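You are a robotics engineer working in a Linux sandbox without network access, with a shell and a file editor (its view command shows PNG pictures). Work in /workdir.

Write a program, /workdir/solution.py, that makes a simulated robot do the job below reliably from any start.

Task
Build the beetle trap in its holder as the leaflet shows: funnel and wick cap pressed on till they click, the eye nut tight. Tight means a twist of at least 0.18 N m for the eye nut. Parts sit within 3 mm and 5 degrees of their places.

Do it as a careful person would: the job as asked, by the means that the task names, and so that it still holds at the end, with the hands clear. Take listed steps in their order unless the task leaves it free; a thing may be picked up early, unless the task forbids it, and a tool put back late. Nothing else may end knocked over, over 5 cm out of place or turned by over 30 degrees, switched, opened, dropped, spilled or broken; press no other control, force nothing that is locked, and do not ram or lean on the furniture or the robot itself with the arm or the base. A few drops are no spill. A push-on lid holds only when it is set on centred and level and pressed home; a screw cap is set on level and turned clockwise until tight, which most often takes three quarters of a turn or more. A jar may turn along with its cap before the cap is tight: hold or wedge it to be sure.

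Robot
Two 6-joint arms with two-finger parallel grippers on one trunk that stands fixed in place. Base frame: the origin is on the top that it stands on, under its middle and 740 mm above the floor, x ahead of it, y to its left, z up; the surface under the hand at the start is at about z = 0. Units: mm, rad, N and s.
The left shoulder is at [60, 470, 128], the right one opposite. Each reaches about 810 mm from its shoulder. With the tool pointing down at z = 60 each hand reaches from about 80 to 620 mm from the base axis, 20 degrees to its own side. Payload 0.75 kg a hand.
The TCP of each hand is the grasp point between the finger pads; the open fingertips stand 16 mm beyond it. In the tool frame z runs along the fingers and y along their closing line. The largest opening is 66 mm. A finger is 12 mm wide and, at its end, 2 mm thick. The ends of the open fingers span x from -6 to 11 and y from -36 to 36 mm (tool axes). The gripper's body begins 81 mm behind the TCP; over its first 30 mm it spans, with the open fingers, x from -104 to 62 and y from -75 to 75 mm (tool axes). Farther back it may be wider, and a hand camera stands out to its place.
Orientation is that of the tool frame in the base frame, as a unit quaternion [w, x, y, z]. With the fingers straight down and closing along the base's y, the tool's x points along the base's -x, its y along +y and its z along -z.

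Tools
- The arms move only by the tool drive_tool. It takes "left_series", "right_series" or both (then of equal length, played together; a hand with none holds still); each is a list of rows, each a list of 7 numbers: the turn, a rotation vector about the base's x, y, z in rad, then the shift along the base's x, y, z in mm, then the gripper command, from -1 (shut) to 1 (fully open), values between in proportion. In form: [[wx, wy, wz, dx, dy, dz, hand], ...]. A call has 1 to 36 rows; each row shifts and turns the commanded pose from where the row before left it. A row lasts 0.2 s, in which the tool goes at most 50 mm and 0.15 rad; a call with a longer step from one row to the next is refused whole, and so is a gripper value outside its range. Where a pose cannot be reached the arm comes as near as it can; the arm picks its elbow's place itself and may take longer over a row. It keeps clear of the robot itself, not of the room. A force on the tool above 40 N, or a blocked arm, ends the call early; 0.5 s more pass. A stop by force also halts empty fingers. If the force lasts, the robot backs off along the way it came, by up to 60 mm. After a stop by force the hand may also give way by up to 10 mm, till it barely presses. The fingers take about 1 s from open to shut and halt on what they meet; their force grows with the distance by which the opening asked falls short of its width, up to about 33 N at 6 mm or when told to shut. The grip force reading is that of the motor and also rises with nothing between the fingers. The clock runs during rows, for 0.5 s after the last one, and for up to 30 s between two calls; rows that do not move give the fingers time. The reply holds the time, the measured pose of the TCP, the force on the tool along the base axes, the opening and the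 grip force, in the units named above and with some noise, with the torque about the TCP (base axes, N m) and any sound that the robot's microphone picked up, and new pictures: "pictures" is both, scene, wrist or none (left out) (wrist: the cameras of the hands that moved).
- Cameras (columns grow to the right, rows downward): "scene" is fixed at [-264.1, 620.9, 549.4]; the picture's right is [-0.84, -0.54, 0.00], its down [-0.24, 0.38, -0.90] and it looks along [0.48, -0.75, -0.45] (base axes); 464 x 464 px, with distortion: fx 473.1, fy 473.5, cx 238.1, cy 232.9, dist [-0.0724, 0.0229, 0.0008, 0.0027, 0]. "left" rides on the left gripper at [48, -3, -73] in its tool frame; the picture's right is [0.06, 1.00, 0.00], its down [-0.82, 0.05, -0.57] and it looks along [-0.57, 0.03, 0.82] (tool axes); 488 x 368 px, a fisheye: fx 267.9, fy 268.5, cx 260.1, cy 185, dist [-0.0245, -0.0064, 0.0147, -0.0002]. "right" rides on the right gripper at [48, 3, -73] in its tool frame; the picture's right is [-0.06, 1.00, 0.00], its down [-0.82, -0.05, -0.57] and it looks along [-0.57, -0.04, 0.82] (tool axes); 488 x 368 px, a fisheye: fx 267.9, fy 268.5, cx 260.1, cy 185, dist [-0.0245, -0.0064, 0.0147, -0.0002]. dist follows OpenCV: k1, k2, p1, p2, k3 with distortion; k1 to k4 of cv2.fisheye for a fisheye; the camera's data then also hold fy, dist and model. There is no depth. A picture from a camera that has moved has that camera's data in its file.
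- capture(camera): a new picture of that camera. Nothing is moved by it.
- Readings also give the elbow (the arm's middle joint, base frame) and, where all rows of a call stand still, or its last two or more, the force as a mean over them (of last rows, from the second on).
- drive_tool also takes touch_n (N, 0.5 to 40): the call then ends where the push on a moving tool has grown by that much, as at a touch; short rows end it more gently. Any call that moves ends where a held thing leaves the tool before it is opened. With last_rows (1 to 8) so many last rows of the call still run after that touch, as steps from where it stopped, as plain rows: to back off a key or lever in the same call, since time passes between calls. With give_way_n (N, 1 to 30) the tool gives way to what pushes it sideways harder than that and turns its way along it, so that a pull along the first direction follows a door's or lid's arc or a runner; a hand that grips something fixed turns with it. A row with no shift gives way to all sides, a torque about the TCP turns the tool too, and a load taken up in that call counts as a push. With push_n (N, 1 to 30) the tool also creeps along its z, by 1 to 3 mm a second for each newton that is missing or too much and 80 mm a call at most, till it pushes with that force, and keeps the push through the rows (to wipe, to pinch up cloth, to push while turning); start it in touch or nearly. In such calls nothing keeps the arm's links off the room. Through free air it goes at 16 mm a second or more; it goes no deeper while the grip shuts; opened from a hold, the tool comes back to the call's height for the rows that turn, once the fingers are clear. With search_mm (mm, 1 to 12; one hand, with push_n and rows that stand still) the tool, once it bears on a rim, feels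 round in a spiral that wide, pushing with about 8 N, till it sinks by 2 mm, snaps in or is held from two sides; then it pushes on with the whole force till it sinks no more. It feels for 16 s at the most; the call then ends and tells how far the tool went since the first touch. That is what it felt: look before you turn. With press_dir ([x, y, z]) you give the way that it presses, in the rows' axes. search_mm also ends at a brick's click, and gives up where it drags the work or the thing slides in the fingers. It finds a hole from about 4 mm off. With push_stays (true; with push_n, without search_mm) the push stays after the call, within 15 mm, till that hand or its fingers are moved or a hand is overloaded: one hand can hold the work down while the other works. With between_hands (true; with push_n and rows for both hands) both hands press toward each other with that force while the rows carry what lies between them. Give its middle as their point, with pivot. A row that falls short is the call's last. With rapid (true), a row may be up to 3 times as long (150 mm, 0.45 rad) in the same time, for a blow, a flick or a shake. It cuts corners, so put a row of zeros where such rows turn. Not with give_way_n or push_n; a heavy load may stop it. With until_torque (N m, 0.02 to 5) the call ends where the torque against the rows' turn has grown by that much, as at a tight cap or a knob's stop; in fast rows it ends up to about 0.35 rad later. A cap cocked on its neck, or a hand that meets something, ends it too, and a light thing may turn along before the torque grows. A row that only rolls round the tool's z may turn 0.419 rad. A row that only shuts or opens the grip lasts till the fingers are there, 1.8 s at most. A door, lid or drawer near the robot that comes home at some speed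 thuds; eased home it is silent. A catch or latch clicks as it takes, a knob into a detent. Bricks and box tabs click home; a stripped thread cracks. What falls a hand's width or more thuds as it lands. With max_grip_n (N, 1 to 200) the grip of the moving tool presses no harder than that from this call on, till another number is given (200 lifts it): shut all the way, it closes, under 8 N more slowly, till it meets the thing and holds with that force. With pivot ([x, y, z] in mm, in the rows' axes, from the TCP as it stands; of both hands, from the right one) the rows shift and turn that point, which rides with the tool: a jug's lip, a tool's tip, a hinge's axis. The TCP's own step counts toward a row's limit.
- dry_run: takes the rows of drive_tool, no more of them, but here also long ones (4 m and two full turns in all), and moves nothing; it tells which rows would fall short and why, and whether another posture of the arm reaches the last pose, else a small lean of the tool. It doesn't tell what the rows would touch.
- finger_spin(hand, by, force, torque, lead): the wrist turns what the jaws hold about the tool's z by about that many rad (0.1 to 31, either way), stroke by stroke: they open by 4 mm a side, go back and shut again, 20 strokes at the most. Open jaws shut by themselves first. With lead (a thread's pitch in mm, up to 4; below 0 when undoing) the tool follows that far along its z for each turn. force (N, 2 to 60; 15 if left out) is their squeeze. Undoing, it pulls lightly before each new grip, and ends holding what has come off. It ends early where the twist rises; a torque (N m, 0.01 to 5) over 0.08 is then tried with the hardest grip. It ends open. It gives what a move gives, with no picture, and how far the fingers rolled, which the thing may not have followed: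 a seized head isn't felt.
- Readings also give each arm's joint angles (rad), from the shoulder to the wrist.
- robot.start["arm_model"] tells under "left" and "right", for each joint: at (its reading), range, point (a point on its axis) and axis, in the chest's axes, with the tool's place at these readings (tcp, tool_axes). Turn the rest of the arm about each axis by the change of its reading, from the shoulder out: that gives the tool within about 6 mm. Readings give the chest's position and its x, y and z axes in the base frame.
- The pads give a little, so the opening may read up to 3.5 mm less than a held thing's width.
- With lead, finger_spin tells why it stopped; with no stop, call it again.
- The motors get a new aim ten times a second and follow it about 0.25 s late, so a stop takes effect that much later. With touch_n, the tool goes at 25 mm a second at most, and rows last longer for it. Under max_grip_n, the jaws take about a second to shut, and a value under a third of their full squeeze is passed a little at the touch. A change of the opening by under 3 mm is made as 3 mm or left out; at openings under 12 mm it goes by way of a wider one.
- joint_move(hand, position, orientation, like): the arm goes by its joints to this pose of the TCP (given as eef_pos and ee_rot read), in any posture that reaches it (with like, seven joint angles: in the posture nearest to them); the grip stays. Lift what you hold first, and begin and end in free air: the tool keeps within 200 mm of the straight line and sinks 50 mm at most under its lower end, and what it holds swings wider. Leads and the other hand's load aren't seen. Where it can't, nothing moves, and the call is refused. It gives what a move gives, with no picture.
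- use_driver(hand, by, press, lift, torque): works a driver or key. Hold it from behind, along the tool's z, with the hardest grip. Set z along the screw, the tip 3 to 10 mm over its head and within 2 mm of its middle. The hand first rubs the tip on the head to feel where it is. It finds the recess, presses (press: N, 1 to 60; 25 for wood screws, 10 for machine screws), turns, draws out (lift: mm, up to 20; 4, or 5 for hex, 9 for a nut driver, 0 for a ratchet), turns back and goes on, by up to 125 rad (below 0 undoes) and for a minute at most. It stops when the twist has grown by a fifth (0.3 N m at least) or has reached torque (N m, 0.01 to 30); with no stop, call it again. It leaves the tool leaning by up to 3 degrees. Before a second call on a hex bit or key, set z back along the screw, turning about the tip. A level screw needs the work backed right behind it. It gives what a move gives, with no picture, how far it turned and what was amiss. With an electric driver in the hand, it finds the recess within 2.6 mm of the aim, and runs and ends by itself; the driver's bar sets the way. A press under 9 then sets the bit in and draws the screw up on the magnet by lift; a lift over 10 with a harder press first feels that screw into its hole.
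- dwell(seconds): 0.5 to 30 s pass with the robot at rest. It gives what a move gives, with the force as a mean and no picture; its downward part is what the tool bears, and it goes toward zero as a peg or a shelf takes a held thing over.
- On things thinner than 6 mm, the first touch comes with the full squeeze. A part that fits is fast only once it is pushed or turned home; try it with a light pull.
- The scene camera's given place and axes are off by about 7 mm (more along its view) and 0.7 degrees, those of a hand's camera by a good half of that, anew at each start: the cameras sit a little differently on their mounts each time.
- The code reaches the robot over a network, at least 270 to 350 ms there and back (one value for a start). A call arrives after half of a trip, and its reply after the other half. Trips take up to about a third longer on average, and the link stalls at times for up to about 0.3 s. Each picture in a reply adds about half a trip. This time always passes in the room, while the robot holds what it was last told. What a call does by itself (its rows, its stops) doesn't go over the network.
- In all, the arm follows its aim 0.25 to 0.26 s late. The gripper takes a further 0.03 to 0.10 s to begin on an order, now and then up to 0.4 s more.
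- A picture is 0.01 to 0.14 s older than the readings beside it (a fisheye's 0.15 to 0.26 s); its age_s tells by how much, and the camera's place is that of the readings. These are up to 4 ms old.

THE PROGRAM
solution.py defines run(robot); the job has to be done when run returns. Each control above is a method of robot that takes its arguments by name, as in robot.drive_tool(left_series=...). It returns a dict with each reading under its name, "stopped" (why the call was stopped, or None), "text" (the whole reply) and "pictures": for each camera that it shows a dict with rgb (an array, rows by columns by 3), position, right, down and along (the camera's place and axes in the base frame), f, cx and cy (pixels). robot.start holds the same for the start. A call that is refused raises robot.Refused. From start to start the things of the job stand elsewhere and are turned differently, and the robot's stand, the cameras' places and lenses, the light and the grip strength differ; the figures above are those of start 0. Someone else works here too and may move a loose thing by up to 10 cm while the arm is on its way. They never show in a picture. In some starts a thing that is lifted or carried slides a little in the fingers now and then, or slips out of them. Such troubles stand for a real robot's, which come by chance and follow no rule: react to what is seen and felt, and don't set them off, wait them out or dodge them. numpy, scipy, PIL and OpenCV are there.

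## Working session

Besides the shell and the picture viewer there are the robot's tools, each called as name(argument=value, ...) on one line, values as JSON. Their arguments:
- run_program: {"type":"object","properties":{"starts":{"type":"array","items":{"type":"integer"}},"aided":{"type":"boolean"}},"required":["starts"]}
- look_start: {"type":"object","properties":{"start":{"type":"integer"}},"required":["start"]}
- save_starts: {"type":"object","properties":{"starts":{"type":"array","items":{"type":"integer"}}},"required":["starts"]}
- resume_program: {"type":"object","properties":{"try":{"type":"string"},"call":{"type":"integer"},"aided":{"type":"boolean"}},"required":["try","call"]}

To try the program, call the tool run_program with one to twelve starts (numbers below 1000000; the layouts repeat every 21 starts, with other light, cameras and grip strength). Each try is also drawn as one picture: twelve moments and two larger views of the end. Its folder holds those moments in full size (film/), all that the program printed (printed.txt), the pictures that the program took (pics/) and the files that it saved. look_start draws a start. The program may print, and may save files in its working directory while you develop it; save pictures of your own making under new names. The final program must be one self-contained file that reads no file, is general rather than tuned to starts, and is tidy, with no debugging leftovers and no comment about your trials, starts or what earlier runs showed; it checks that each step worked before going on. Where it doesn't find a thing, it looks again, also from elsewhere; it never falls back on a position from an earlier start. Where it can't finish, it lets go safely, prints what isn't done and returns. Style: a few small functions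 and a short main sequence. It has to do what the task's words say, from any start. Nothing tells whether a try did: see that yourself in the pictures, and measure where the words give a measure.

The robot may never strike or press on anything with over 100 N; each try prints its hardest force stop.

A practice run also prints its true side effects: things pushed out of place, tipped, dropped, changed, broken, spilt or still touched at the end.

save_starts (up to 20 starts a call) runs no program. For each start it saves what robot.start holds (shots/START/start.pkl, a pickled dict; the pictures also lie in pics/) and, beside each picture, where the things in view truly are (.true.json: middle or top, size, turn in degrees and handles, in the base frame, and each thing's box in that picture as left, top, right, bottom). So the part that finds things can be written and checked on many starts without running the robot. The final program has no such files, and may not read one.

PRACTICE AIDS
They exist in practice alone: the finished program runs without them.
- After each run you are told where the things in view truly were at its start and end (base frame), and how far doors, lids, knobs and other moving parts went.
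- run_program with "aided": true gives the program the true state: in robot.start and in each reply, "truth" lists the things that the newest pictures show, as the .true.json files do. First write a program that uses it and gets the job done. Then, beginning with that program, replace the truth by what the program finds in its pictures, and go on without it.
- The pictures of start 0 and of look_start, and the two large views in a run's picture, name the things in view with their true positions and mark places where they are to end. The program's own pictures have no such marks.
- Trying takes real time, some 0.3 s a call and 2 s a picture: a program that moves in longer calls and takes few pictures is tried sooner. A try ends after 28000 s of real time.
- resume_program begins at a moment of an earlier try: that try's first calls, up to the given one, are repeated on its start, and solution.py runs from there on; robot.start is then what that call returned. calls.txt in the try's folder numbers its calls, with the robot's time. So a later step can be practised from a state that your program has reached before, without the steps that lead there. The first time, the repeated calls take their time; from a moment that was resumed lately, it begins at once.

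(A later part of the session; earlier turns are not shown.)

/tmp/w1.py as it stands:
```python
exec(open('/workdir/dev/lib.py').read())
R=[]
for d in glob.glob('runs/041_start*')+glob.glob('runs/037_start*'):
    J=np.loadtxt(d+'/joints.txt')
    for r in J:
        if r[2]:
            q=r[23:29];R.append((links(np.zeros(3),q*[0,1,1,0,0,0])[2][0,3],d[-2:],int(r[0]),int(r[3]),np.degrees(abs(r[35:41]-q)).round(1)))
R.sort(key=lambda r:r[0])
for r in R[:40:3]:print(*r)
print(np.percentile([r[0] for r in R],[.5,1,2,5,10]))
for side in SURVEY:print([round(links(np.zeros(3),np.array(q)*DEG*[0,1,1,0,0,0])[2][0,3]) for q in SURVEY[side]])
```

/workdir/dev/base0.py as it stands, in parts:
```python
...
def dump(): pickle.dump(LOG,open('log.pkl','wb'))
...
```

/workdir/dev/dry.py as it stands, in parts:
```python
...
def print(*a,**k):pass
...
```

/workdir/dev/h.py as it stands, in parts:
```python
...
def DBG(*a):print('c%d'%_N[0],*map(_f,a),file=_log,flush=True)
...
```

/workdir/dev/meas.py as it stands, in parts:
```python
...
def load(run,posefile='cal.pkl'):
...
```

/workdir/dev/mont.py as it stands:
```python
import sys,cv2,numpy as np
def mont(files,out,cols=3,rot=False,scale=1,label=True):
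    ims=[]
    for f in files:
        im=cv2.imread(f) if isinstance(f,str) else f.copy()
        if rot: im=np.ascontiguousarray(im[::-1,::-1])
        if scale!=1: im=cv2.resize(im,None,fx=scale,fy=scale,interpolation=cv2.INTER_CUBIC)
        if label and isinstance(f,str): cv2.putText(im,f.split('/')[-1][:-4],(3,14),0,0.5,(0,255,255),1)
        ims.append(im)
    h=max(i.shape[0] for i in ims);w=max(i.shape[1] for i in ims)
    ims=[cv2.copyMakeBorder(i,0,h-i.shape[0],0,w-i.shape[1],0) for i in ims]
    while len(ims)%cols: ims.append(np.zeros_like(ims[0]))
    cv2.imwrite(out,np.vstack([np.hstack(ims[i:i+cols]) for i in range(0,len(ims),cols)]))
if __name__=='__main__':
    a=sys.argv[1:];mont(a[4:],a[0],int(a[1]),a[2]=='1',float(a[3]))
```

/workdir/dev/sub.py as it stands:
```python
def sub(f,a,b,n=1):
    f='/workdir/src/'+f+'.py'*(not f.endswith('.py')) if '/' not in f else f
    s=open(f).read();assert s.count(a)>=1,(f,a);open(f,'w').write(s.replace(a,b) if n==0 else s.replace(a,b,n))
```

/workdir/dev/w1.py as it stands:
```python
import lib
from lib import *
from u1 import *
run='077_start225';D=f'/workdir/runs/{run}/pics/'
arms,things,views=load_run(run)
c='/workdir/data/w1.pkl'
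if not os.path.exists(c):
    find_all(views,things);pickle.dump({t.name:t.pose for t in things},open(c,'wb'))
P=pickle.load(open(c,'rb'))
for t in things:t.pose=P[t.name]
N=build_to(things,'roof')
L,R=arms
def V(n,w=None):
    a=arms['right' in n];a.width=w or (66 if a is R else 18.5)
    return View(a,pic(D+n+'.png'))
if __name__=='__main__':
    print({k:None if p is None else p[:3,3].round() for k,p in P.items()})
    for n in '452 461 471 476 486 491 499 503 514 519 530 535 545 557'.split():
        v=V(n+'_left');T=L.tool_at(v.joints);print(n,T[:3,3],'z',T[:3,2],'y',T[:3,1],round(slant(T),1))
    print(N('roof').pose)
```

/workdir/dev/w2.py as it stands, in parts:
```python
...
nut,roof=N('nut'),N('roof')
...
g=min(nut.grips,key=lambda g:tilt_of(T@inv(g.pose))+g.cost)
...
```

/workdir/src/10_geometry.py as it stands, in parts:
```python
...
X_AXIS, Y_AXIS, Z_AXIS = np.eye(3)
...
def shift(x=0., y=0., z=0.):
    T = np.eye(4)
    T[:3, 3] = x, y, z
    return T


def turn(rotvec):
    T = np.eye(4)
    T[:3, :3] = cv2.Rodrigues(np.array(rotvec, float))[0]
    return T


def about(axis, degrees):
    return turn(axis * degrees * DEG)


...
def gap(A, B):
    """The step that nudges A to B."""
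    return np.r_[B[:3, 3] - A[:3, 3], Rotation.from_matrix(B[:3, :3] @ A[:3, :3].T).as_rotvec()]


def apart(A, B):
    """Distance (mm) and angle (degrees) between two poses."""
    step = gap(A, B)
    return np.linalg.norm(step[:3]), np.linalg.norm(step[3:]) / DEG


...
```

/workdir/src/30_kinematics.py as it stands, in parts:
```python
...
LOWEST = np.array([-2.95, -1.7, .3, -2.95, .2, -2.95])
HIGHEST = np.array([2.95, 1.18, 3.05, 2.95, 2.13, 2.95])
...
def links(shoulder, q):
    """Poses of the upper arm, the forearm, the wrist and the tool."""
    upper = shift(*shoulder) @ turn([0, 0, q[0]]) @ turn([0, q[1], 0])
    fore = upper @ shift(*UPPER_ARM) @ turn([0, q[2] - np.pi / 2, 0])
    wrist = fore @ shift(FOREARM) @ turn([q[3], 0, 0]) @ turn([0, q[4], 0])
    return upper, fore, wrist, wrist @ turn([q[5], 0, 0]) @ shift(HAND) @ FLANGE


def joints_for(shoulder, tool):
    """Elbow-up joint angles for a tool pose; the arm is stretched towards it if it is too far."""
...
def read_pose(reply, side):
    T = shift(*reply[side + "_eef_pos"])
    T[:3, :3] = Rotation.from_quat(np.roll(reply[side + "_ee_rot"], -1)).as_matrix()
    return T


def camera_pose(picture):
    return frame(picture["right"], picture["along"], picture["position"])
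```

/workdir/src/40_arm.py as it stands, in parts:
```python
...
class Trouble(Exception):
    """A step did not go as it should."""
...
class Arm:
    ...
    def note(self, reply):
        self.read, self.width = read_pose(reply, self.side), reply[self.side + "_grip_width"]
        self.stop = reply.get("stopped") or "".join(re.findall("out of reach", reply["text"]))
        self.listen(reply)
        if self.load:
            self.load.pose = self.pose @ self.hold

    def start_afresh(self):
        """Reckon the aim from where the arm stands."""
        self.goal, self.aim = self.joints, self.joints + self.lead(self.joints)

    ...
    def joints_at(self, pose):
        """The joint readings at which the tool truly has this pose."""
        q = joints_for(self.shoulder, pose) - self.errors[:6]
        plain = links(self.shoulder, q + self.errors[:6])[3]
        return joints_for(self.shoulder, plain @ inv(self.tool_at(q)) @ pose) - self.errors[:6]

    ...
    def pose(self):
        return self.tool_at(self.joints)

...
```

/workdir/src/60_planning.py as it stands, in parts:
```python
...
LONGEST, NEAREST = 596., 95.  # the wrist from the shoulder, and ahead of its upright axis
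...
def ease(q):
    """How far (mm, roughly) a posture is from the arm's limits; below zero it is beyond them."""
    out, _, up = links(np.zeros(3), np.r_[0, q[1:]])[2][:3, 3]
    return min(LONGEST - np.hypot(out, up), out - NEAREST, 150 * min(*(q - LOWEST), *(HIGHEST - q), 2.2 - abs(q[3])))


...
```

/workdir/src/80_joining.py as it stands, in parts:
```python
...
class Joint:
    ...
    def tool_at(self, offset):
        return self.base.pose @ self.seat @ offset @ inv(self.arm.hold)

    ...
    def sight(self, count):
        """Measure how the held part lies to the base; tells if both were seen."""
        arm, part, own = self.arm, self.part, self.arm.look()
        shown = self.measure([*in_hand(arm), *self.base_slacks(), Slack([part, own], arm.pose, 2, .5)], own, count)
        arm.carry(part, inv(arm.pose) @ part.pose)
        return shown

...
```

```bash
cd /workdir; sed -n 1,198p src/40_arm.py; sed -n 1,125p src/60_planning.py
```

```text
# ---------------------------------------------------------------- an arm and its camera

# Likely errors of the readings: joints, camera shift and turn, base shift and tilt, link lengths.
ERROR_SIZES = np.r_[np.array([.7, .5, .5, 2, 2, 2]) * DEG, [4.] * 3, [.25 * DEG] * 3,
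                    [2.] * 3, [.3 * DEG] * 2, [1.] * 3]
FRICTION = np.array([0, .007, .007, 0, .003, 0])
FRICTION_PER_MM, SAG_PER_MM = 2e-5, 4.2e-5
STIFFNESS = np.array([130, 275, 400, 38, 80, 10]) * 1e3
OPEN = 66.


class Trouble(Exception):
    """A step did not go as it should."""


class Lost(Trouble):
    """A part is no longer where it was thought to be."""

    def __init__(self, part, how):
        super().__init__(f"the {part.name} {how}")
        part.last_pose, part.pose = part.pose, None


class Arm:
    """Its poses are true ones, as far as `errors` accounts for the faults of the readings."""

    def __init__(self, robot, side, things):
        self.robot, self.side, self.things, self.other = robot, side, things, None
        self.shoulder = np.array([60., 470. if side == "left" else -470., 128.])
        self.errors, self.heading, self.wood = np.zeros(len(ERROR_SIZES)), np.zeros(6), np.zeros(2)
        self.fingers, self.load, self.hold, self.held_width = 1., None, None, 0.
        self.clicked = self.popped = False
        self.note(robot.start)
        self.start_afresh()
        picture = robot.start["pictures"][side]
        self.lens = Lens(picture)
        self.mount = inv(self.read) @ camera_pose(picture)

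    def listen(self, reply):
        """A catch snaps or clicks as it takes, and pops as it comes undone."""
        for sound in re.findall("snap|click|pop", "".join(re.findall("heard:.*", reply["text"]))):
            self.clicked, self.popped = sound != "pop", self.popped or sound == "pop"

    def note(self, reply):
        self.read, self.width = read_pose(reply, self.side), reply[self.side + "_grip_width"]
        self.stop = reply.get("stopped") or "".join(re.findall("out of reach", reply["text"]))
        self.listen(reply)
        if self.load:
            self.load.pose = self.pose @ self.hold

    def start_afresh(self):
        """Reckon the aim from where the arm stands."""
        self.goal, self.aim = self.joints, self.joints + self.lead(self.joints)

    def carry(self, part, hold=None):
        """From now on the part (or nothing) moves with the tool; hold is its pose in the tool's axes."""
        self.load, self.hold = part, hold
        if part:
            part.pose = self.pose @ hold

    def tool_at(self, q, errors=None):
        e = self.errors if errors is None else errors
        upper, fore, _, tool = links(np.zeros(3), q + e[:6])
        tool[:3, 3] += upper[:3, 0] * e[17] + upper[:3, 2] * e[18] + fore[:3, 0] * e[19]
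        return nudge(shift(*self.shoulder), np.r_[e[12:17], 0]) @ tool

    def camera_in_tool(self, errors=None):
        return nudge(self.mount, (self.errors if errors is None else errors)[6:12])

    def joints_at(self, pose):
        """The joint readings at which the tool truly has this pose."""
        q = joints_for(self.shoulder, pose) - self.errors[:6]
        plain = links(self.shoulder, q + self.errors[:6])[3]
        return joints_for(self.shoulder, plain @ inv(self.tool_at(q)) @ pose) - self.errors[:6]

    @property
    def joints(self):
        return joints_for(self.shoulder, self.read)

    @property
    def pose(self):
        return self.tool_at(self.joints)

    def body(self, q=None):
        q = self.joints if q is None else q
        (upper, fore, *_), tool = links(self.shoulder, q + self.errors[:6]), self.tool_at(q)
        return [Thing("upper arm", UPPER_LINK, pose=upper), Thing("forearm", FORE_LINK, pose=fore),
                Thing("palm", PALM, pose=tool), *fingers_at(tool, self.width)]

    def lead(self, q):
        """How far beyond q the soft joints have to aim, against weight and friction."""
        reach = np.hypot(*links(np.zeros(3), q)[2][:2, 3])
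        lead = self.heading * FRICTION
        lead[1] += reach * (self.heading[1] * FRICTION_PER_MM - SAG_PER_MM)
        return lead

    def rows_through(self, path, moving, afresh):
        rows, extra = [], self.aim - self.goal - self.lead(self.goal)
        extra *= min(1, 40 / (1 + effort(0, extra)))
        for q in path:
            self.heading = np.clip(.96 * self.heading + moving * (q - self.goal) / .003, -1, 1)
            extra *= np.exp(-afresh * effort(self.goal, q) / 150)
            self.goal, before, self.aim = q, self.aim, q + self.lead(q) + extra
            step = gap(links(self.shoulder, before)[3], links(self.shoulder, self.aim)[3])
            parts = int(max(np.linalg.norm(step[:3]) / 48, np.linalg.norm(step[3:]) / .145)) + 1
            rows += [np.roll(step / parts, 3)] * parts
        return rows

    def play(self, path, rest=1, moving=True, afresh=False, **options):
        """Drive through the joint angles of the path, a row for each; tells if it got to the end.

        afresh lets the corrections that earlier moves have added to the aim fade on the way.
        """
        rows = self.rows_through(path, moving, afresh) + [np.zeros(6)] * rest
        for k in range(0, len(rows), 36):
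            series = [[*map(float, row), self.fingers] for row in rows[k:k + 36]]
            self.note(self.robot.drive_tool(**{self.side + "_series": series}, **options))
            if self.stop:
                self.start_afresh()
                break
        if self.load and self.fingers == -1 and (self.width < .6 or "left the tool" in self.stop):
            part = self.load
            self.carry(None)
            raise Lost(part, "slipped out of the hand")
        return not self.stop

    def line(self, start, end, stride=20.):
        """Joint angles along a straight line, slower at both ends."""
        step = gap(start, end)
        count = int(1.5 * max(np.linalg.norm(step[:3]), 300 * np.linalg.norm(step[3:])) / stride) + 1
        shares = (1 - np.cos(np.linspace(0, np.pi, count + 1)[1:])) / 2
        return [self.joints_at(nudge(start, step * s)) for s in shares]

    def glide(self, pose, stride=12., **options):
        """Go straight on from where the tool was last sent, even if something has held it back."""
        return self.play(self.line(self.tool_at(self.goal), pose, stride), **options)

    def move(self, pose, stride=12., **options):
        """Go straight on through free air, making up for what the last move fell short."""
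        self.goal = self.joints
        return self.glide(pose, stride, **options)

    def settle(self, q):
        """Go to a posture close by, making up little by little for what the soft joints fall short of it."""
        for _ in range(6):
            self.goal = (self.goal + self.joints) / 2
            self.play(swing(self.goal, q), moving=False)
            DBG("settle", gap(self.tool_at(q), self.pose))
            if apart(self.tool_at(q), self.pose)[0] < 2.5:
                break

    def push(self, pose, force, point):
        """Aim beyond the pose by as much as the joints give under this force at this point."""
        q, local = self.joints_at(pose), carry(inv(pose), point)
        levers = [(carry(self.tool_at(q + d), local) - carry(self.tool_at(q), local)) * 1e4 for d in np.eye(6) * 1e-4]
        return self.play(np.linspace(self.goal, q + levers @ force / STIFFNESS, 7)[1:], rest=3)

    def relax(self):
        """Take back what the aim lies beyond the place where the tool is held up."""
        self.play(np.linspace(self.goal, self.joints, 4)[1:], moving=False)

    def set_fingers(self, width, **options):
        self.fingers = float(np.clip(2 * width / OPEN - 1, -1, 1))
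        self.play([], rest=8, **options)

    def look(self):
        reply = self.robot.capture(camera=self.side)
        self.listen(reply)
        return View(self, reply["pictures"][self.side], self.other.body())


def swing(start, end, stride=30.):
    """Joint angles on the straight way between two postures."""
    count = int(max(effort(start, end) / stride, abs(end - start).max() / .11)) + 1
    return [start + (end - start) * k / count for k in range(1, count + 1)]


def effort(start, end):
    """About how far the hand travels between two postures."""
    return np.linalg.norm((end - start) * [500, 500, 400, 180, 220, 140])


def fingers_at(tool, width):
    return [Thing("finger", shape, pose=tool @ shift(y=way * width / 2)) for shape, way in zip(FINGERS, (1, -1))]


@functools.lru_cache(32)
def finger_mask(arm, width):
    mask = np.zeros(arm.lens.size, np.uint8)
    for finger in fingers_at(inv(arm.camera_in_tool()), width):
        uv = arm.lens.pixels(carry(finger.pose, finger.shape.points))
        for low, high in itertools.pairwise(level[4] for level in FINGER_LEVELS):
            band = abs(finger.shape.points[:, 2] - (low + high) / 2) < (high - low) / 2 + .1
            cv2.fillConvexPoly(mask, cv2.convexHull(uv[band].astype(np.int32)), 1)
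    return cv2.dilate(mask | arm.lens.blind, np.ones((9, 9), np.uint8)) > 0



# ---------------------------------------------------------------- reach and clearance

LONGEST, NEAREST = 596., 95.  # the wrist from the shoulder, and ahead of its upright axis
DOWN = about(Y_AXIS, 180)
PARKED = np.array([0, -40, 115, 0, 95, 0]) * DEG


class NoWay(Trouble):
    """No free way was found, and nothing has moved."""


def ease(q):
    """How far (mm, roughly) a posture is from the arm's limits; below zero it is beyond them."""
    out, _, up = links(np.zeros(3), np.r_[0, q[1:]])[2][:3, 3]
    return min(LONGEST - np.hypot(out, up), out - NEAREST, 150 * min(*(q - LOWEST), *(HIGHEST - q), 2.2 - abs(q[3])))


@functools.lru_cache(64)
def hand_points(width):
    """Points on the hand, each with the room that it wants beyond the fingers' own."""
    fingers = [carry(finger.pose, finger.shape.cloud) for finger in fingers_at(np.eye(4), width)]
    points = np.concatenate([PALM.cloud, *fingers])
    return points, 5 * ramp(points[:, 2], -20, -100)


def off_foot(q, width):
    """The robot keeps the hand some 10 mm from a column round the arm's foot; this is the room that is left."""
    hand = hand_points(round(width))[0]
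    x, y, z = carry(links((0, 0, 128), q)[3], hand[hand[:, 0] > -45]).T
    return min(np.hypot(np.maximum(np.hypot(x, y) - radius, 0), np.maximum(z - top, 0)).min() / 2 - 2.5
               for radius, top in ((105, 76), (70, 170)))


class Space:
    """What an arm has to keep clear of. A lost part may stand anywhere, so the hand does not sink to its height."""

    def __init__(self, arm, without=(), alone=False, extra=()):
        lowest = carry(arm.pose, hand_points(round(arm.width))[0])[:, 2].min() - 20
        heights = [min(lowest, np.ptp(thing.shape.points[:, 2])) for thing in arm.things if thing.lost]
        self.arm, self.floor = arm, max([0., *heights]) + min([0., *[thing.bottom for thing in without]])
        things = [t for t in arm.things if t.pose is not None and t not in without and t is not arm.load]
        things += [*extra, *([] if alone else arm.other.body())]
        self.tree = cKDTree(np.concatenate([carry(t.pose, t.shape.cloud) for t in things]))

    def around(self, points, spare=0.):
        distance = self.tree.query(points, distance_upper_bound=32)[0]
        return min(20., (np.minimum(distance, points[:, 2] + 2 - self.floor) - spare).min())

    def rooms(self, q, width, load=None):
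        """The room (mm, 20 at most) around the fingers, the palm, the arm and the load, and within the arm."""
        upper, fore = links(self.arm.shoulder, q + self.arm.errors[:6])[:2]
        tool, (hand, spare), n = self.arm.tool_at(q), hand_points(round(width)), len(PALM.cloud)
        hand, palm = carry(tool, hand), carry(inv(fore) @ tool, PALM.cloud[PALM.cloud[:, 2] > -141])
        return np.array([self.around(hand[n:], spare[n:]), self.around(hand[:n], spare[:n]),
                         self.around(np.r_[carry(upper, UPPER_LINK.cloud), carry(fore, FORE_LINK.cloud)], 10.),
                         20. if load is None else self.around(carry(tool, load)), off_foot(q, width),
                         np.linalg.norm(palm - np.clip(palm * X_AXIS, 0, 260), axis=1).min() - 30])

    def clearance(self, q, width):
        return self.rooms(q, width).min()

    def room(self, stops):
        """The least of ease and clearance over several poses of the tool, each with its opening."""
        postures = [self.arm.joints_at(pose) for pose, _ in stops]
        room = min(ease(q) + 3 for q in postures)
        if any(effort(a, b) > 600 for a, b in itertools.pairwise(postures)):
            return -1.
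        for q, (_, width) in zip(postures, stops):
            if room > 0:
                room = min(room, self.clearance(q, width))
        return room


def random_via(arm, start, end, scatter):
    """A posture somewhere between two others; every other one keeps the hand as tilted as it is at either end."""
    via = start + (end - start) * RANDOM.uniform() + [0, -.15, -.05, 0, 0, 0] + RANDOM.normal(size=6) * scatter
    if RANDOM.uniform() < .5:
        return via
    tool = arm.tool_at((start, end)[RANDOM.integers(2)]) @ shift(z=-RANDOM.uniform(0, 100))
    towards = (arm.tool_at(via) - tool)[:3, 3] * RANDOM.uniform()
    return arm.joints_at(nudge(tool, np.r_[towards, 0, 0, RANDOM.normal() * 2 * scatter]))


class Route:
    """Finds postures that lead to the end, clear of everything; the open vial is not tipped on the way."""

    def __init__(self, arm, end):
        self.arm, self.start, self.end, self.space, self.room = arm, arm.joints, end, Space(arm), 16.
        load = arm.load and carry(arm.hold, arm.load.shape.cloud[::2])
        self.hand = max(arm.width, (arm.fingers + 1) * OPEN / 2), load
        self.steepest = max(self.tipped(self.start), self.tipped(end)) + 30
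        rooms = [(q, self.space.rooms(q, *self.hand)) for q in (self.start, end)]
        self.narrows = [(q, np.maximum(np.minimum(room, 5), room.min()) - 1.5) for q, room in rooms]

    def tipped(self, q):
        return tilt_of(self.arm.tool_at(q) @ self.arm.hold) if self.arm.load and self.arm.load.shape is VIAL else 0

    def free(self, q, spare=0.):
        """Near either end, less room will do if there is no more at that end."""
        least = np.minimum(*(room + .06 * effort(q, end) for end, room in self.narrows))
        return self.tipped(q) < self.steepest and all(
            self.space.rooms(q, *self.hand) >= np.minimum(least, self.room) + spare)

    def passable(self, a, b):
        return all(self.free(q) for q in RANDOM.permutation(swing(a, b, 18.)))

    def shortened(self, way):
        k = next((k for k in range(len(way) - 1, 1, -1) if self.passable(way[0], way[k])), 1)
        return way[1:] and [way[k], *self.shortened(way[k:])]

    def stops(self):
        if self.passable(self.start, self.end):
            return [self.end]
        trees = [[self.start]], [[self.end]]
        for attempt in range(2000):
            self.room = max(11., 16 - attempt / 180)
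            via = random_via(self.arm, self.start, self.end, min(.1 + attempt / 150, .7))
            if attempt > 100 and attempt % 2:
                tree = trees[RANDOM.integers(2)]
                tip = tree[RANDOM.integers(len(tree) // 2, len(tree))][-1]
                via = random_via(self.arm, tip, tip, RANDOM.uniform(.05, .4))
            if ease(via) > 0 and self.free(via, 2.):
                reached = [self.grow(tree, via) for tree in trees]
```

```bash
cd /workdir/dev; export OMP_NUM_THREADS=1 OPENBLAS_NUM_THREADS=1; cat > w4.py <<'E'
from lib import *
import json
st=pickle.load(open('/workdir/data/s0/start.pkl','rb'))
m=st['arm_model']['left'];print([j['range'] for j in (m['joints'] if 'joints' in m else m)])
for run in sorted(glob.glob('/workdir/runs/0[567][457]_start2??')):
    out=[]
    for f in sorted(glob.glob(run+'/pics/*[tf]t.json')+glob.glob(run+'/pics/*ght.json')):
        p={k:np.array(v) for k,v in json.load(open(f)).items()};side='right' if 'right' in f else 'left'
        T=camera_pose(p)@inv(inv(read_pose(st,side))@camera_pose(st['pictures'][side]))
        q=joints_for(np.array([60,470 if side=='left' else -470,128.]),T);e=ease(q)
        if e<0:
            o,_,u=links(np.zeros(3),np.r_[0,q[1:]])[2][:3,3]
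            out.append('%s:%.0f%s'%(os.path.basename(f)[:5],e,'R' if abs(LONGEST-np.hypot(o,u)-e)<1e-6 else 'j%d'%np.argmin(np.minimum(q-LOWEST,HIGHEST-q))))
    print(run[-12:],*out)
E
python w4.py
```

```text
Traceback (most recent call last):
  File "/workdir/dev/w4.py", line 4, in <module>
    m=st['arm_model']['left'];print([j['range'] for j in (m['joints'] if 'joints' in m else m)])
                                     ~^^^^^^^^^
TypeError: string indices must be integers, not 'str'
```

```bash
cd /workdir/dev; export OMP_NUM_THREADS=1 OPENBLAS_NUM_THREADS=1; sed -i "s/^m=st.*/m=st['arm_model']['left'];print(str(m)[:500])/; s/glob.glob(run+'\/pics\/\*\[tf\]t.json')+glob.glob(run+'\/pics\/\*ght.json')/glob.glob(run+'\/pics\/*[hf]t.json')/" w4.py; python w4.py
```

```text
{'at': [0.93166, 0.48625, 0.0, 0.77458, 0.0, 1.89735, 0.93009], 'range': [[-3.05433, 3.05433], [-1.81514, 1.22173], [0.0, 0.0], [0.03491, 3.10669], [-3.05433, 3.05433], [-1.8326, 2.19911], [-3.05433, 3.05433]], 'point': [[60.0, 470.0, -48.0], [60.0, 470.0, 0.0], [60.0, 470.0, 0.0], [175.0, 315.2, 237.4], [288.6, 162.3, 298.5], [345.4, 85.9, 329.0], [344.4, 87.3, 224.2]], 'axis': [[0.0, 0.0, -1.0], [0.8027, 0.5964, 0.0], [0.0, 0.0, 0.0], [0.8027, 0.5964, 0.0], [-0.568, 0.7644, -0.3051], [0.8026, 
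055_start200 000_l:-6R
055_start201 466_l:-11j4
055_start202
055_start203
055_start204
055_start205
055_start206
055_start207
055_start208 000_l:-5R
055_start209
055_start210
055_start211
064_start212
064_start213
064_start214 000_l:-16j2
064_start215
064_start216
064_start217
064_start218
064_start219
064_start220
064_start221 000_l:-7R
064_start222
064_start223
067_start213
077_start224 000_l:-9R
077_start225 471_l:-16j2 476_l:-16j2 486_l:-16j2 491_l:-9R 499_l:-9R 503_l:-9R 514_l:-9R 519_l:-3R
077_start226
077_start227
077_start228 000_l:-16j2
077_start229 000_l:-8R
077_start230
077_start231
077_start232
077_start233
077_start234
077_start235
```

```bash
cd /workdir/dev; cat > e1.py <<'E'
from sub import sub
sub('80_joining','''                raise Trouble(f"the {self.part.name} does not show as it should in the hand")
''','''                raise Trouble(f"the {self.part.name} does not show as it should in the hand")
            if min(ease(self.arm.joints_at(self.tool_at(offset))) for offset in self.way) < -6:
                raise Trouble(f"the seat is out of reach as the {self.part.name} is held")
''')
sub('82_nut','''    def stand(self, above=0.):''','''    def sight(self, count):
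        """The stud takes the nut however that has rolled in the fingers, so the hand keeps its heading."""
        hold, shown = self.arm.hold, super().sight(count)
        self.seat = self.seat @ turn([0, 0, gap(shift(), inv(hold) @ self.arm.hold)[5]])
        return shown

    def stand(self, above=0.):''')
E
python e1.py; cat res5.py; cat full.py; cat build.sh; ls; P=../runs/077_start225; k=$(ls $P/pics/*.png | grep -v /000_ | grep -n 446_left | cut -d: -f1); grep capture $P/calls.txt | sed -n "${k}p;$((k+1))p;$((k+2))p"
```

```text
def run(robot):
    try:
        arms,things=begin(robot,open('/workdir/dev/ck.txt').read().split()[0]);steps=leaflet_steps(things)
        for s in steps:s.finished=s.part.joined
        assemble(arms,steps)
    except Exception:DBG(traceback.format_exc())
_run=run
def run(robot):
    try:_run(Counted(robot))
    except Exception:DBG(traceback.format_exc())
#!/bin/bash
cd /workdir; cat src/*.py dev/h.py "$1" > solution.py; python -m py_compile solution.py
ba.py
base0.py
build.sh
c1.py
c2.py
c3.py
c4.py
c5.py
c6.py
c7.py
ck.txt
crop.py
d2.py
drop.py
drop2.py
dry.py
e1.py
e2.py
e3.py
e4.py
e5.py
e6.py
e7.py
e8.py
f1.py
f2.py
f3.py
f4.py
final.sh
fitk.py
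flip.py
fs.sh
full.py
g1.py
g10.py
g2.py
g3.py
g4.py
g5.py
g6.py
g7.py
g8.py
g9.py
h.py
inject.py
j1.py
jt.py
k1.py
k2.py
k3.py
k4.py
last.py
lf.py
lg.sh
lib.py
logm.py
m1.py
m2.py
m3.py
m4.py
m5.py
m6.py
m7.py
meas.py
mkcal.py
mkworld.py
mont.py
p1.py
p2.py
p3.py
p4.py
p5.py
p6.py
pick_survey.py
probe_truth.py
r1.py
r10.py
r11.py
r12.py
r13.py
r2.py
r3.py
r4.py
r5.py
r6.py
r7.py
r8.py
r9.py
rect.py
res.py
res2.py
res3.py
res4.py
res5.py
s1.py
sfm.py
sh.py
sheet.py
st.py
sub.py
surv.py
surv2.py
t1.py
t2.py
t3.py
t4.py
t5.py
t6.py
t7.py
t8.py
t_sync.py
u1.py
u2.py
u3.py
u4.py
u5.py
u6.py
u7.py
u8.py
u9.py
v1.py
vm.py
w1.py
w2.py
w3.py
w4.py
x1.py
x2.py
x3.py
x4.py
x5.py
xbase.py
y1.py
y2.py
y3.py
y4.py
397 1134.7 s capture
402 1176.4 s capture
411 1200.2 s capture
```

```bash
cd /workdir/dev; cat h.py; cat final.sh
```

```text
import pickle,os,time,re,traceback
np.set_printoptions(precision=1,suppress=True,linewidth=200)
_T0=time.time();_N=[0,0];_log=open('dbg.txt','a')
def _f(a):
    if isinstance(a,np.ndarray) and a.shape==(6,):return '['+' '.join('%.1f'%x for x in a*[1,1,1,57.3,57.3,57.3])+']'
    if isinstance(a,(np.ndarray,list,tuple)) and np.ndim(a)==1 and not any(isinstance(x,str) for x in a):return '['+' '.join('%.1f'%x for x in a)+']'
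    if isinstance(a,(float,np.floating)):return '%.2f'%a
    return str(a)
def DBG(*a):print('c%d'%_N[0],*map(_f,a),file=_log,flush=True)
import inspect
_TRUTH={};_EST={};_THINGS=[]
_NAMES={'jar':'catch jar','strainer':'drain strainer','fin':'trap fin','roof':'trap roof','vial':'lure vial','funnel':'trap funnel','nut':'eye nut','cap':'wick cap','rack':'fin rack','leaflet':'trap leaflet'}
_SHAPES={v:k for k,v in list(globals().items()) if isinstance(v,Shape)}|{FINGERS[0]:'FINGERS[0]',FINGERS[1]:'FINGERS[1]'}
def truth_of(name,mid,age=8):
    c=_TRUTH.get(_NAMES.get(name.split()[0]),(0,[]))
    return min(c[1],key=lambda t:np.linalg.norm(t['centre']-mid),default=None) if c[0]>=_N[0]-age else None
def terr(t,pose):
    mid=carry(pose,t.shape.middle);tr=truth_of(t.name,mid)
    if not tr:return ''
    yaw=(np.arctan2(pose[1,0],pose[0,0])/DEG-tr['yaw']+45)%90-45 if tr['tilt']<12 and t.shape not in(VIAL,CAP) else 0
    return 'E<%.0f %.0f %.0f t%.0f y%.0f>'%(*(mid-tr['centre']),tilt_of(pose)-tr['tilt'],yaw)
def draw_fit(views,things,others,poses,label,size=480):
    homes={m:m.pose for m in poses};ims=[]
    for m in poses:m.pose=poses[m]
    for v in views:
        uv=[seen_edges(v,t,[*things,*others,*v.hands])[1] for t in things]
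        al=uv[0] if len(uv[0]) else v.pixels(things[0].middle)[None]
        c=(al.max(0)+al.min(0))/2;h=np.clip((al.max(0)-al.min(0)).max()*.6+25,70,190)
        s=size/(2*h)*(-1 if v.pose[2,1]>0 else 1);M=np.array([[s,0,size/2-s*c[0]],[0,s,size/2-s*c[1]]])
        im=cv2.warpAffine(np.ascontiguousarray(v.rgb[...,::-1]),M,(size,size),flags=cv2.INTER_CUBIC);im=(255*(im/255.)**.75).astype(np.uint8)
        for u,col in zip(uv,itertools.cycle([(255,255,0),(0,255,0),(0,255,255)])):
            for p in (u@M[:,:2].T+M[:,2]):cv2.circle(im,tuple(int(x*8) for x in p),5,col,-1,cv2.LINE_AA,3)
        cv2.putText(im,'%s %s'%(label,v.arm.side),(3,14),0,.5,(0,255,255),1);ims.append(im)
    for m in poses:m.pose=homes[m]
    return ims
def pack(views,things):
    T=lambda t:(t.name,_SHAPES.get(t.shape),t.colour,t.pose)
    return dict(things=[T(t) for t in things],views=[dict(side=v.arm.side,rgb=v.rgb,pose=v.pose,joints=v.joints,masked=v.masked,hands=[T(t) for t in v.hands]) for v in views],
      arms={v.arm.side:(v.arm.errors,v.arm.wood) for v in views},truth=_TRUTH,call=_N[0])
_fit=fit
def fit(slacks,views,others,*a,**k):
    c0=time.process_time();r=_fit(slacks,views,others,*a,**k);c0=time.process_time()-c0;_N[1]+=1
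    st=inspect.stack(0);tag=st[2 if st[1].function=='measure' else 1].function;things=things_in(slacks);al=list(dict.fromkeys([*things,*others]));mem=[*al,*views]
    pickle.dump(pack(views,al)|dict(tag=tag,args=(a,k),others=[al.index(t) for t in others],slacks=[([mem.index(m) for m in s.members],s.axes,s.sizes) for s in slacks],result={mem.index(m):p for m,p in r.poses.items()}),open('show_%03d.pkl'%_N[1],'wb'))
    ims=draw_fit(views,things,others,r.poses,'%d c%d %s'%(_N[1],_N[0],tag))
    if ims:cv2.imwrite('show_%03d_%s.jpg'%(_N[1],tag),np.hstack(ims),[cv2.IMWRITE_JPEG_QUALITY,90])
    M=lambda t,p:p@shift(*t.shape.middle)
    DBG('#%d'%_N[1],tag,things[0].name,*['%d'%(100*s) for s in r.support.values()],gap(M(things[0],things[0].pose),M(things[0],r.poses[things[0]])),*[terr(t,r.poses[t]) for t in things[:2]],'%ds'%c0)
    return r
class Counted:
    def __init__(s,robot):s.r=robot;s.start=robot.start;s.Refused=robot.Refused
    def __getattr__(s,name):
        def call(**k):
            r=getattr(s.r,name)(**k);_N[0]+=1
            if r.get('truth') and name=='capture':
                new={}
                for t in r['truth']:new.setdefault(t['name'],[]).append(t)
                _TRUTH.update({k:(_N[0],v) for k,v in new.items()})
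                pickle.dump((_N[0],r['truth'],{t.name:t.pose for t in _THINGS}),open('truth.pkl','ab'))
                for t in known(_THINGS):
                    tr=t.name in _NAMES and truth_of(t.name,t.middle,0)
                    if tr:
                        d=tr['centre']-t.middle
                        if np.linalg.norm(d-_EST.get(t.name,0))>12 and np.linalg.norm(d)>12:DBG('EVENT',t.name,'truly off by',d,'tilt',tr['tilt'])
                        _EST[t.name]=d
            if r.get('stopped'):DBG('STOPPED',r['stopped'])
            m=re.search(r'(?m)^.*out of reach.*$',r.get('text') or '')
            if m:DBG('REACH',m.group(0)[55:200])
            m=re.search(r'(?im)^.*(sound|heard|click|thud).*$',r.get('text') or '')
            if m:DBG('SOUND',m.group(0)[:200])
            return r
        return call
_KEEP=('held_width','errors','heading','wood','fingers','hold','goal','aim','mount','lens','read','width')
def CHECKPOINT(arms,tag):
    st=dict(n=_N[0],arms=[{k:(getattr(a,k) if k!='lens' else a.lens.__dict__) for k in _KEEP}|{'load':a.load and a.load.name} for a in arms],things={t.name:t.pose for t in arms[0].things},joined=[t.name for t in arms[0].things if t.joined],slots={t.name:t.slot for t in arms[0].things})
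    pickle.dump(st,open('ck_%s.pkl'%tag,'wb'));DBG('CHECKPOINT',tag,'t=%d real=%d cpu=%d'%(arms[1].reply['t'],time.time()-_T0,time.process_time()))
def KEEP(views,arms):
    _N[1]+=1;DBG('KEEP',_N[1]);pickle.dump(pack(views,known(arms[0].things)),open('show_%03d.pkl'%_N[1],'wb'))
_set_up=set_up
def set_up(robot):
    arms,things=_set_up(robot);_THINGS[:]=things;return arms,things
def START():return int(re.search(r'start(\d+)',os.getcwd()).group(1))
def begin(robot,ck=None):
    robot=Counted(robot);s=START()
    if ck:
        live=robot.start;robot.start=pickle.load(open('/workdir/data/s0/start.pkl','rb'))
    arms,things=set_up(robot)
    if ck:
        st=pickle.load(open('/workdir/runs/'+ck,'rb'));_N[0]=st['n']
        for t in things:t.pose=st['things'].get(t.name);t.joined=t.name in st.get('joined',());t.slot=st['slots'][t.name] if 'slots' in st else None if t.joined else t.slot
        for a,d in zip(arms,st['arms']):
            for k in _KEEP:
                if k!='lens' and k in d:setattr(a,k,d[k])
            if 'aim' not in d:
                a.aim=q=a.goal+a.lead(a.goal);T=links(a.shoulder,q)[3]
                a.note(robot.joint_move(hand=a.side,position=T[:3,3].tolist(),orientation=np.roll(Rotation.from_matrix(T[:3,:3]).as_quat(),1).tolist(),like=[q[0],q[1],0,q[2],q[3],q[4],q[5]]))
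            a.load=d['load'] and named(things,d['load'])
    else:
        st=pickle.load(open(f'/workdir/data/world{s}.pkl','rb'))
        for t in things:t.pose=st['things'].get(t.name)
        for a,e,w in zip(arms,st['errors'],st['wood']):a.errors,a.wood=e,w
        for a in arms:a.move(shift(z=max(0.,290-a.pose[2,3]))@a.pose)
    return arms,things
_note=Arm.note
def _noted(s,r):s.reply=r;_note(s,r)
Arm.note=_noted
_play=Arm.play;_J=open('joints.txt','a')
def _logged(s,path,*a,**k):
    g0,h0,q0=s.goal,s.heading,s.joints;ok=_play(s,path,*a,**k)
    if len(path):print(_N[0],int(s.side=='right'),int(ok),len(path),int(s.load is not None),*np.round(np.r_[q0,g0,h0,s.goal,s.heading,s.joints],5),file=_J,flush=True)
    return ok
Arm.play=_logged
#!/bin/bash
cd /workdir; cat src/*.py | grep -vE '^\s*(DBG|CHECKPOINT|KEEP)\(' | cat -s | python -c "
import sys,re
s=sys.stdin.read()
s=re.sub(r'\n+(?=(def |class |@|# -----))',lambda m:'\n\n\n' if len(m.group(0))>1 else '\n',s)
s=re.sub(r'(\n    [^\n]*\n)\n(?=[A-Za-z])',r'\1\n\n',s)
s=re.sub(r'(\n#[^\n]*\n)\n\n',r'\1\n',s)
sys.stdout.write(s.rstrip()+'\n')" > solution.py; python -m py_compile solution.py
```

```bash
cd /workdir/dev; export OMP_NUM_THREADS=1 OPENBLAS_NUM_THREADS=1; cat > w5.py <<'E'
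from w2 import *
T452=L.tool_at(V('452_left',66).joints)
p=T452@shift(z=70)@inv(g.pose)
c=min((shift(*p[:2,3])@about(Z_AXIS,a)@shift(*-nut.rests[0][:2,3])@nut.rests[0]@about(Z_AXIS,s) for a in range(360) for s in (0,180)),key=lambda c:apart(c,p)[1])
print(apart(c,p));nut.pose=c
F=roof.pose@inv(about(Z_AXIS,-90)@shift(z=160.5));d=F@inv(N('funnel').pose)
for t in things:
    if t.joined and t is not roof:t.pose=d@t.pose
A=[]
for a,n,w in ((L,'446_left',66),(R,'444_right',43)):
    q=V(n,w).joints
    A.append(dict(held_width=0,errors=a.errors,heading=np.zeros(6),wood=a.wood,fingers=2*w/66-1,hold=None,goal=q,mount=a.mount,load=None))
pickle.dump(dict(n=397,arms=A,things={t.name:t.pose for t in things},joined=[t.name for t in things if t.joined]),open('/workdir/runs/077_start225/ck_roof.pkl','wb'))
s0=pickle.load(open('/workdir/data/s0/start.pkl','rb'));s=pickle.load(open('/workdir/shots/225/start.pkl','rb'))
print([{k:x['pictures']['left'][k] for k in ('f','cx','cy','dist')} for x in (s0,s)])
E
python w5.py; echo 077_start225/ck_roof.pkl > ck.txt; cd ..; dev/build.sh dev/res5.py
```

```text
0.8356231939134845 [ 294.52 -139.07  233.83]
grip 0.0 [[-0.   -1.   -0.    0.  ]
 [-0.57  0.   -0.82  9.09]
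 [ 0.82  0.   -0.57 12.2 ]
 [ 0.    0.    0.    1.  ]] [[   1.     -0.01    0.    294.47]
 [   0.01    1.     -0.02 -142.68]
 [  -0.      0.02    1.    279.66]
 [   0.      0.      0.      1.  ]]
(np.float64(6.345890898577624), np.float64(0.6524557821176307))
[{'f': 267.9, 'cx': 260.1, 'cy': 185.0, 'dist': array([-0.02, -0.01,  0.01, -0.  ])}, {'f': 267.9, 'cx': 260.1, 'cy': 185.0, 'dist': array([-0.02, -0.01,  0.01, -0.  ])}]
```

resume_program(try="077_start225", call=397, aided=true)

```text
start 225: the program ran to its end; ended at 1295 s after 14 calls; force stops 0; side effects: none; picture: runs/079_start225/film.png
truly, at the start (base frame, mm): catch jar middle [76.0, -230.0, 38.0], turned 14.0 degrees; drain strainer middle [125.0, -136.0, 29.0], turned -12.0 degrees; trap fin middle [308.0, 211.0, 70.0], turned 31.0 degrees; trap fin middle [331.0, 172.0, 70.0], turned 31.0 degrees; trap fin middle [354.0, 133.0, 70.0], turned 31.0 degrees; trap fin middle [377.0, 94.0, 70.0], turned 31.0 degrees; trap roof middle [486.0, -571.0, 12.0], turned -100.0 degrees; lure vial middle [159.0, 52.0, 30.0], turned -122.0 degrees; trap funnel middle [309.0, -358.0, 77.0], turned 167.0 degrees; eye nut middle [239.0, -221.0, 8.0], turned -128.0 degrees; wick cap middle [354.0, -579.0, 10.0], turned 126.0 degrees; fin rack middle [322.0, 140.0, 22.0], turned -59.0 degrees
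truly, at the end (base frame, mm): catch jar middle [291.0, -140.0, 46.0], turned 90.0 degrees; trap fin middle [291.0, -180.0, 179.0], turned -91.0 degrees; trap fin middle [251.0, -140.0, 179.0], turned 180.0 degrees; trap fin middle [291.0, -100.0, 179.0], turned 90.0 degrees; trap fin middle [331.0, -140.0, 179.0], turned 0.0 degrees; trap roof middle [291.0, -140.0, 247.0], turned -91.0 degrees; lure vial middle [159.0, 52.0, 30.0], turned -122.0 degrees; trap funnel middle [291.0, -140.0, 174.0], turned -90.0 degrees; eye nut middle [443.0, -53.0, 9.0], turned -150.0 degrees; wick cap middle [354.0, -579.0, 10.0], turned 126.0 degrees; fin rack middle [322.0, 140.0, 22.0], turned -59.0 degrees; trap leaflet middle [618.0, -40.0, 133.0], turned -93.0 degrees
the left arm was stopped on its way; trying again
the left arm was stopped on its way; trying again
the left arm was stopped on its way; trying again
the left arm was stopped on its way; trying again
the left arm was stopped on its way; trying again
the left arm was stopped on its way; trying again
the left arm was stopped on its way; trying again
the left arm was stopped on its way
```

```bash
cd /workdir; cut -c1-220 runs/079_start225/dbg.txt | head -20; tail -15 runs/079_start225/calls.txt
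```

```text
c399 moves nut ('left', 55)
c402 REACH n: row 3 (row 3: joint 4 at its end (1 is at the shoulder); short by 3.0 mm and 0.052 rad)
c402 TROUBLE the left arm was stopped on its way
c403 moves nut ('left', 55)
c404 REACH n: row 1 (row 1: joint 4 at its end (1 is at the shoulder); short by 22.0 mm and 0.052 rad)
c404 TROUBLE the left arm was stopped on its way
c404 moves nut ('left', 55)
c405 REACH n: row 9 (row 9: joint 4 at its end (1 is at the shoulder); short by 7.0 mm and 0.035 rad)
c405 TROUBLE the left arm was stopped on its way
c406 moves nut ('left', 55)
c407 REACH n: row 2 (row 2: joint 4 at its end (1 is at the shoulder); short by 16.0 mm and 0.035 rad)
c407 TROUBLE the left arm was stopped on its way
c407 moves nut ('left', 55)
c408 REACH n: row 1 (row 1: joint 4 at its end (1 is at the shoulder); short by 18.0 mm and 0.052 rad)
c408 TROUBLE the left arm was stopped on its way
c408 moves nut ('left', 55)
c409 REACH n: row 2 (row 2: joint 4 at its end (1 is at the shoulder); short by 13.0 mm and 0.017 rad)
c409 TROUBLE the left arm was stopped on its way
c409 moves nut ('left', 55)
c410 REACH n: row 1 (row 1: joint 4 at its end (1 is at the shoulder); short by 11.0 mm and 0.035 rad)
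397 1134.7 s capture
398 1140.2 s joint_move
399 1141.2 s joint_move
400 1163.8 s drive_tool
401 1172.0 s drive_tool
402 1173.4 s drive_tool
403 1175.4 s drive_tool
404 1191.7 s drive_tool
405 1209.6 s drive_tool
406 1211.6 s drive_tool
407 1228.0 s drive_tool
408 1245.0 s drive_tool
409 1261.3 s drive_tool
410 1277.9 s drive_tool
411 1294.6 s drive_tool
```

```bash
cd /workdir/dev; python - <<'E'
s=open('h.py').read()
a=s.index("                a.aim=q=a.goal+a.lead");b=s.index("            a.load=d['load']")
s=s[:a]+"                a.note(live);a.start_afresh();DBG(a.side,a.joints,str(live[a.side+'_joint angles']))\n"+s[b:]
open('h.py','w').write(s)
E
python - <<'E'
import pickle
s=pickle.load(open('/workdir/shots/225/start.pkl','rb'));print(list(s))
E
cd ..; dev/build.sh dev/res5.py
```

```text
['stopped', 'text', 't', 'left_eef_pos', 'left_ee_rot', 'left_wrist_force', 'left_torque', 'left_grip_width', 'left_gripper_force', 'left_joint angles', 'left_elbow', 'right_eef_pos', 'right_ee_rot', 'right_wrist_force', 'right_torque', 'right_grip_width', 'right_gripper_force', 'right_joint angles', 'right_elbow', 'chest position', 'chest axes', 'pictures', 'arm_model']
```

```bash
cd /workdir; ls runs | tail -3; grep -n "start_afresh();DBG" solution.py | cut -c1-160; tail -6 solution.py; cat dev/ck.txt; diff <(cat /tmp/src_bak9/*.py) <(cat src/*.py)
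```

```text
077_start234
077_start235
079_start225
2283:                a.note(live);a.start_afresh();DBG(a.side,a.joints,str(live[a.side+'_joint angles']))
def run(robot):
    try:
        arms,things=begin(robot,open('/workdir/dev/ck.txt').read().split()[0]);steps=leaflet_steps(things)
        for s in steps:s.finished=s.part.joined
        assemble(arms,steps)
    except Exception:DBG(traceback.format_exc())
077_start225/ck_roof.pkl
1873a1874,1875
>             if min(ease(self.arm.joints_at(self.tool_at(offset))) for offset in self.way) < -6:
>                 raise Trouble(f"the seat is out of reach as the {self.part.name} is held")
1965a1968,1973
> 
>     def sight(self, count):
>         """The stud takes the nut however that has rolled in the fingers, so the hand keeps its heading."""
>         hold, shown = self.arm.hold, super().sight(count)
>         self.seat = self.seat @ turn([0, 0, gap(shift(), inv(hold) @ self.arm.hold)[5]])
>         return shown
```

resume_program(try="077_start225", call=397, aided=true)

```text
start 225: the program ran to its end; ended at 1810 s after 205 calls; force stops 0; side effects: none; picture: runs/080_start225/film.png
truly, at the start (base frame, mm): catch jar middle [76.0, -230.0, 38.0], turned 14.0 degrees; drain strainer middle [125.0, -136.0, 29.0], turned -12.0 degrees; trap fin middle [308.0, 211.0, 70.0], turned 31.0 degrees; trap fin middle [331.0, 172.0, 70.0], turned 31.0 degrees; trap fin middle [354.0, 133.0, 70.0], turned 31.0 degrees; trap fin middle [377.0, 94.0, 70.0], turned 31.0 degrees; trap roof middle [486.0, -571.0, 12.0], turned -100.0 degrees; lure vial middle [159.0, 52.0, 30.0], turned -122.0 degrees; trap funnel middle [309.0, -358.0, 77.0], turned 167.0 degrees; eye nut middle [239.0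, -221.0, 8.0], turned -128.0 degrees; wick cap middle [354.0, -579.0, 10.0], turned 126.0 degrees; fin rack middle [322.0, 140.0, 22.0], turned -59.0 degrees
truly, at the end (base frame, mm): catch jar middle [290.0, -139.0, 46.0], turned 89.0 degrees; trap fin middle [290.0, -179.0, 179.0], turned -91.0 degrees; trap fin middle [251.0, -139.0, 179.0], turned 179.0 degrees; trap fin middle [291.0, -100.0, 179.0], turned 89.0 degrees; trap roof middle [291.0, -139.0, 247.0], turned -91.0 degrees; lure vial middle [260.0, -168.0, 237.0], turned 180.0 degrees; trap funnel middle [290.0, -139.0, 174.0], turned -91.0 degrees; eye nut middle [290.0, -140.0, 284.0], turned -2.0 degrees; wick cap middle [260.0, -168.0, 267.0], turned -176.0 degrees; fin rack middle [322.0, 140.0, 22.0], turned -59.0 degrees
```

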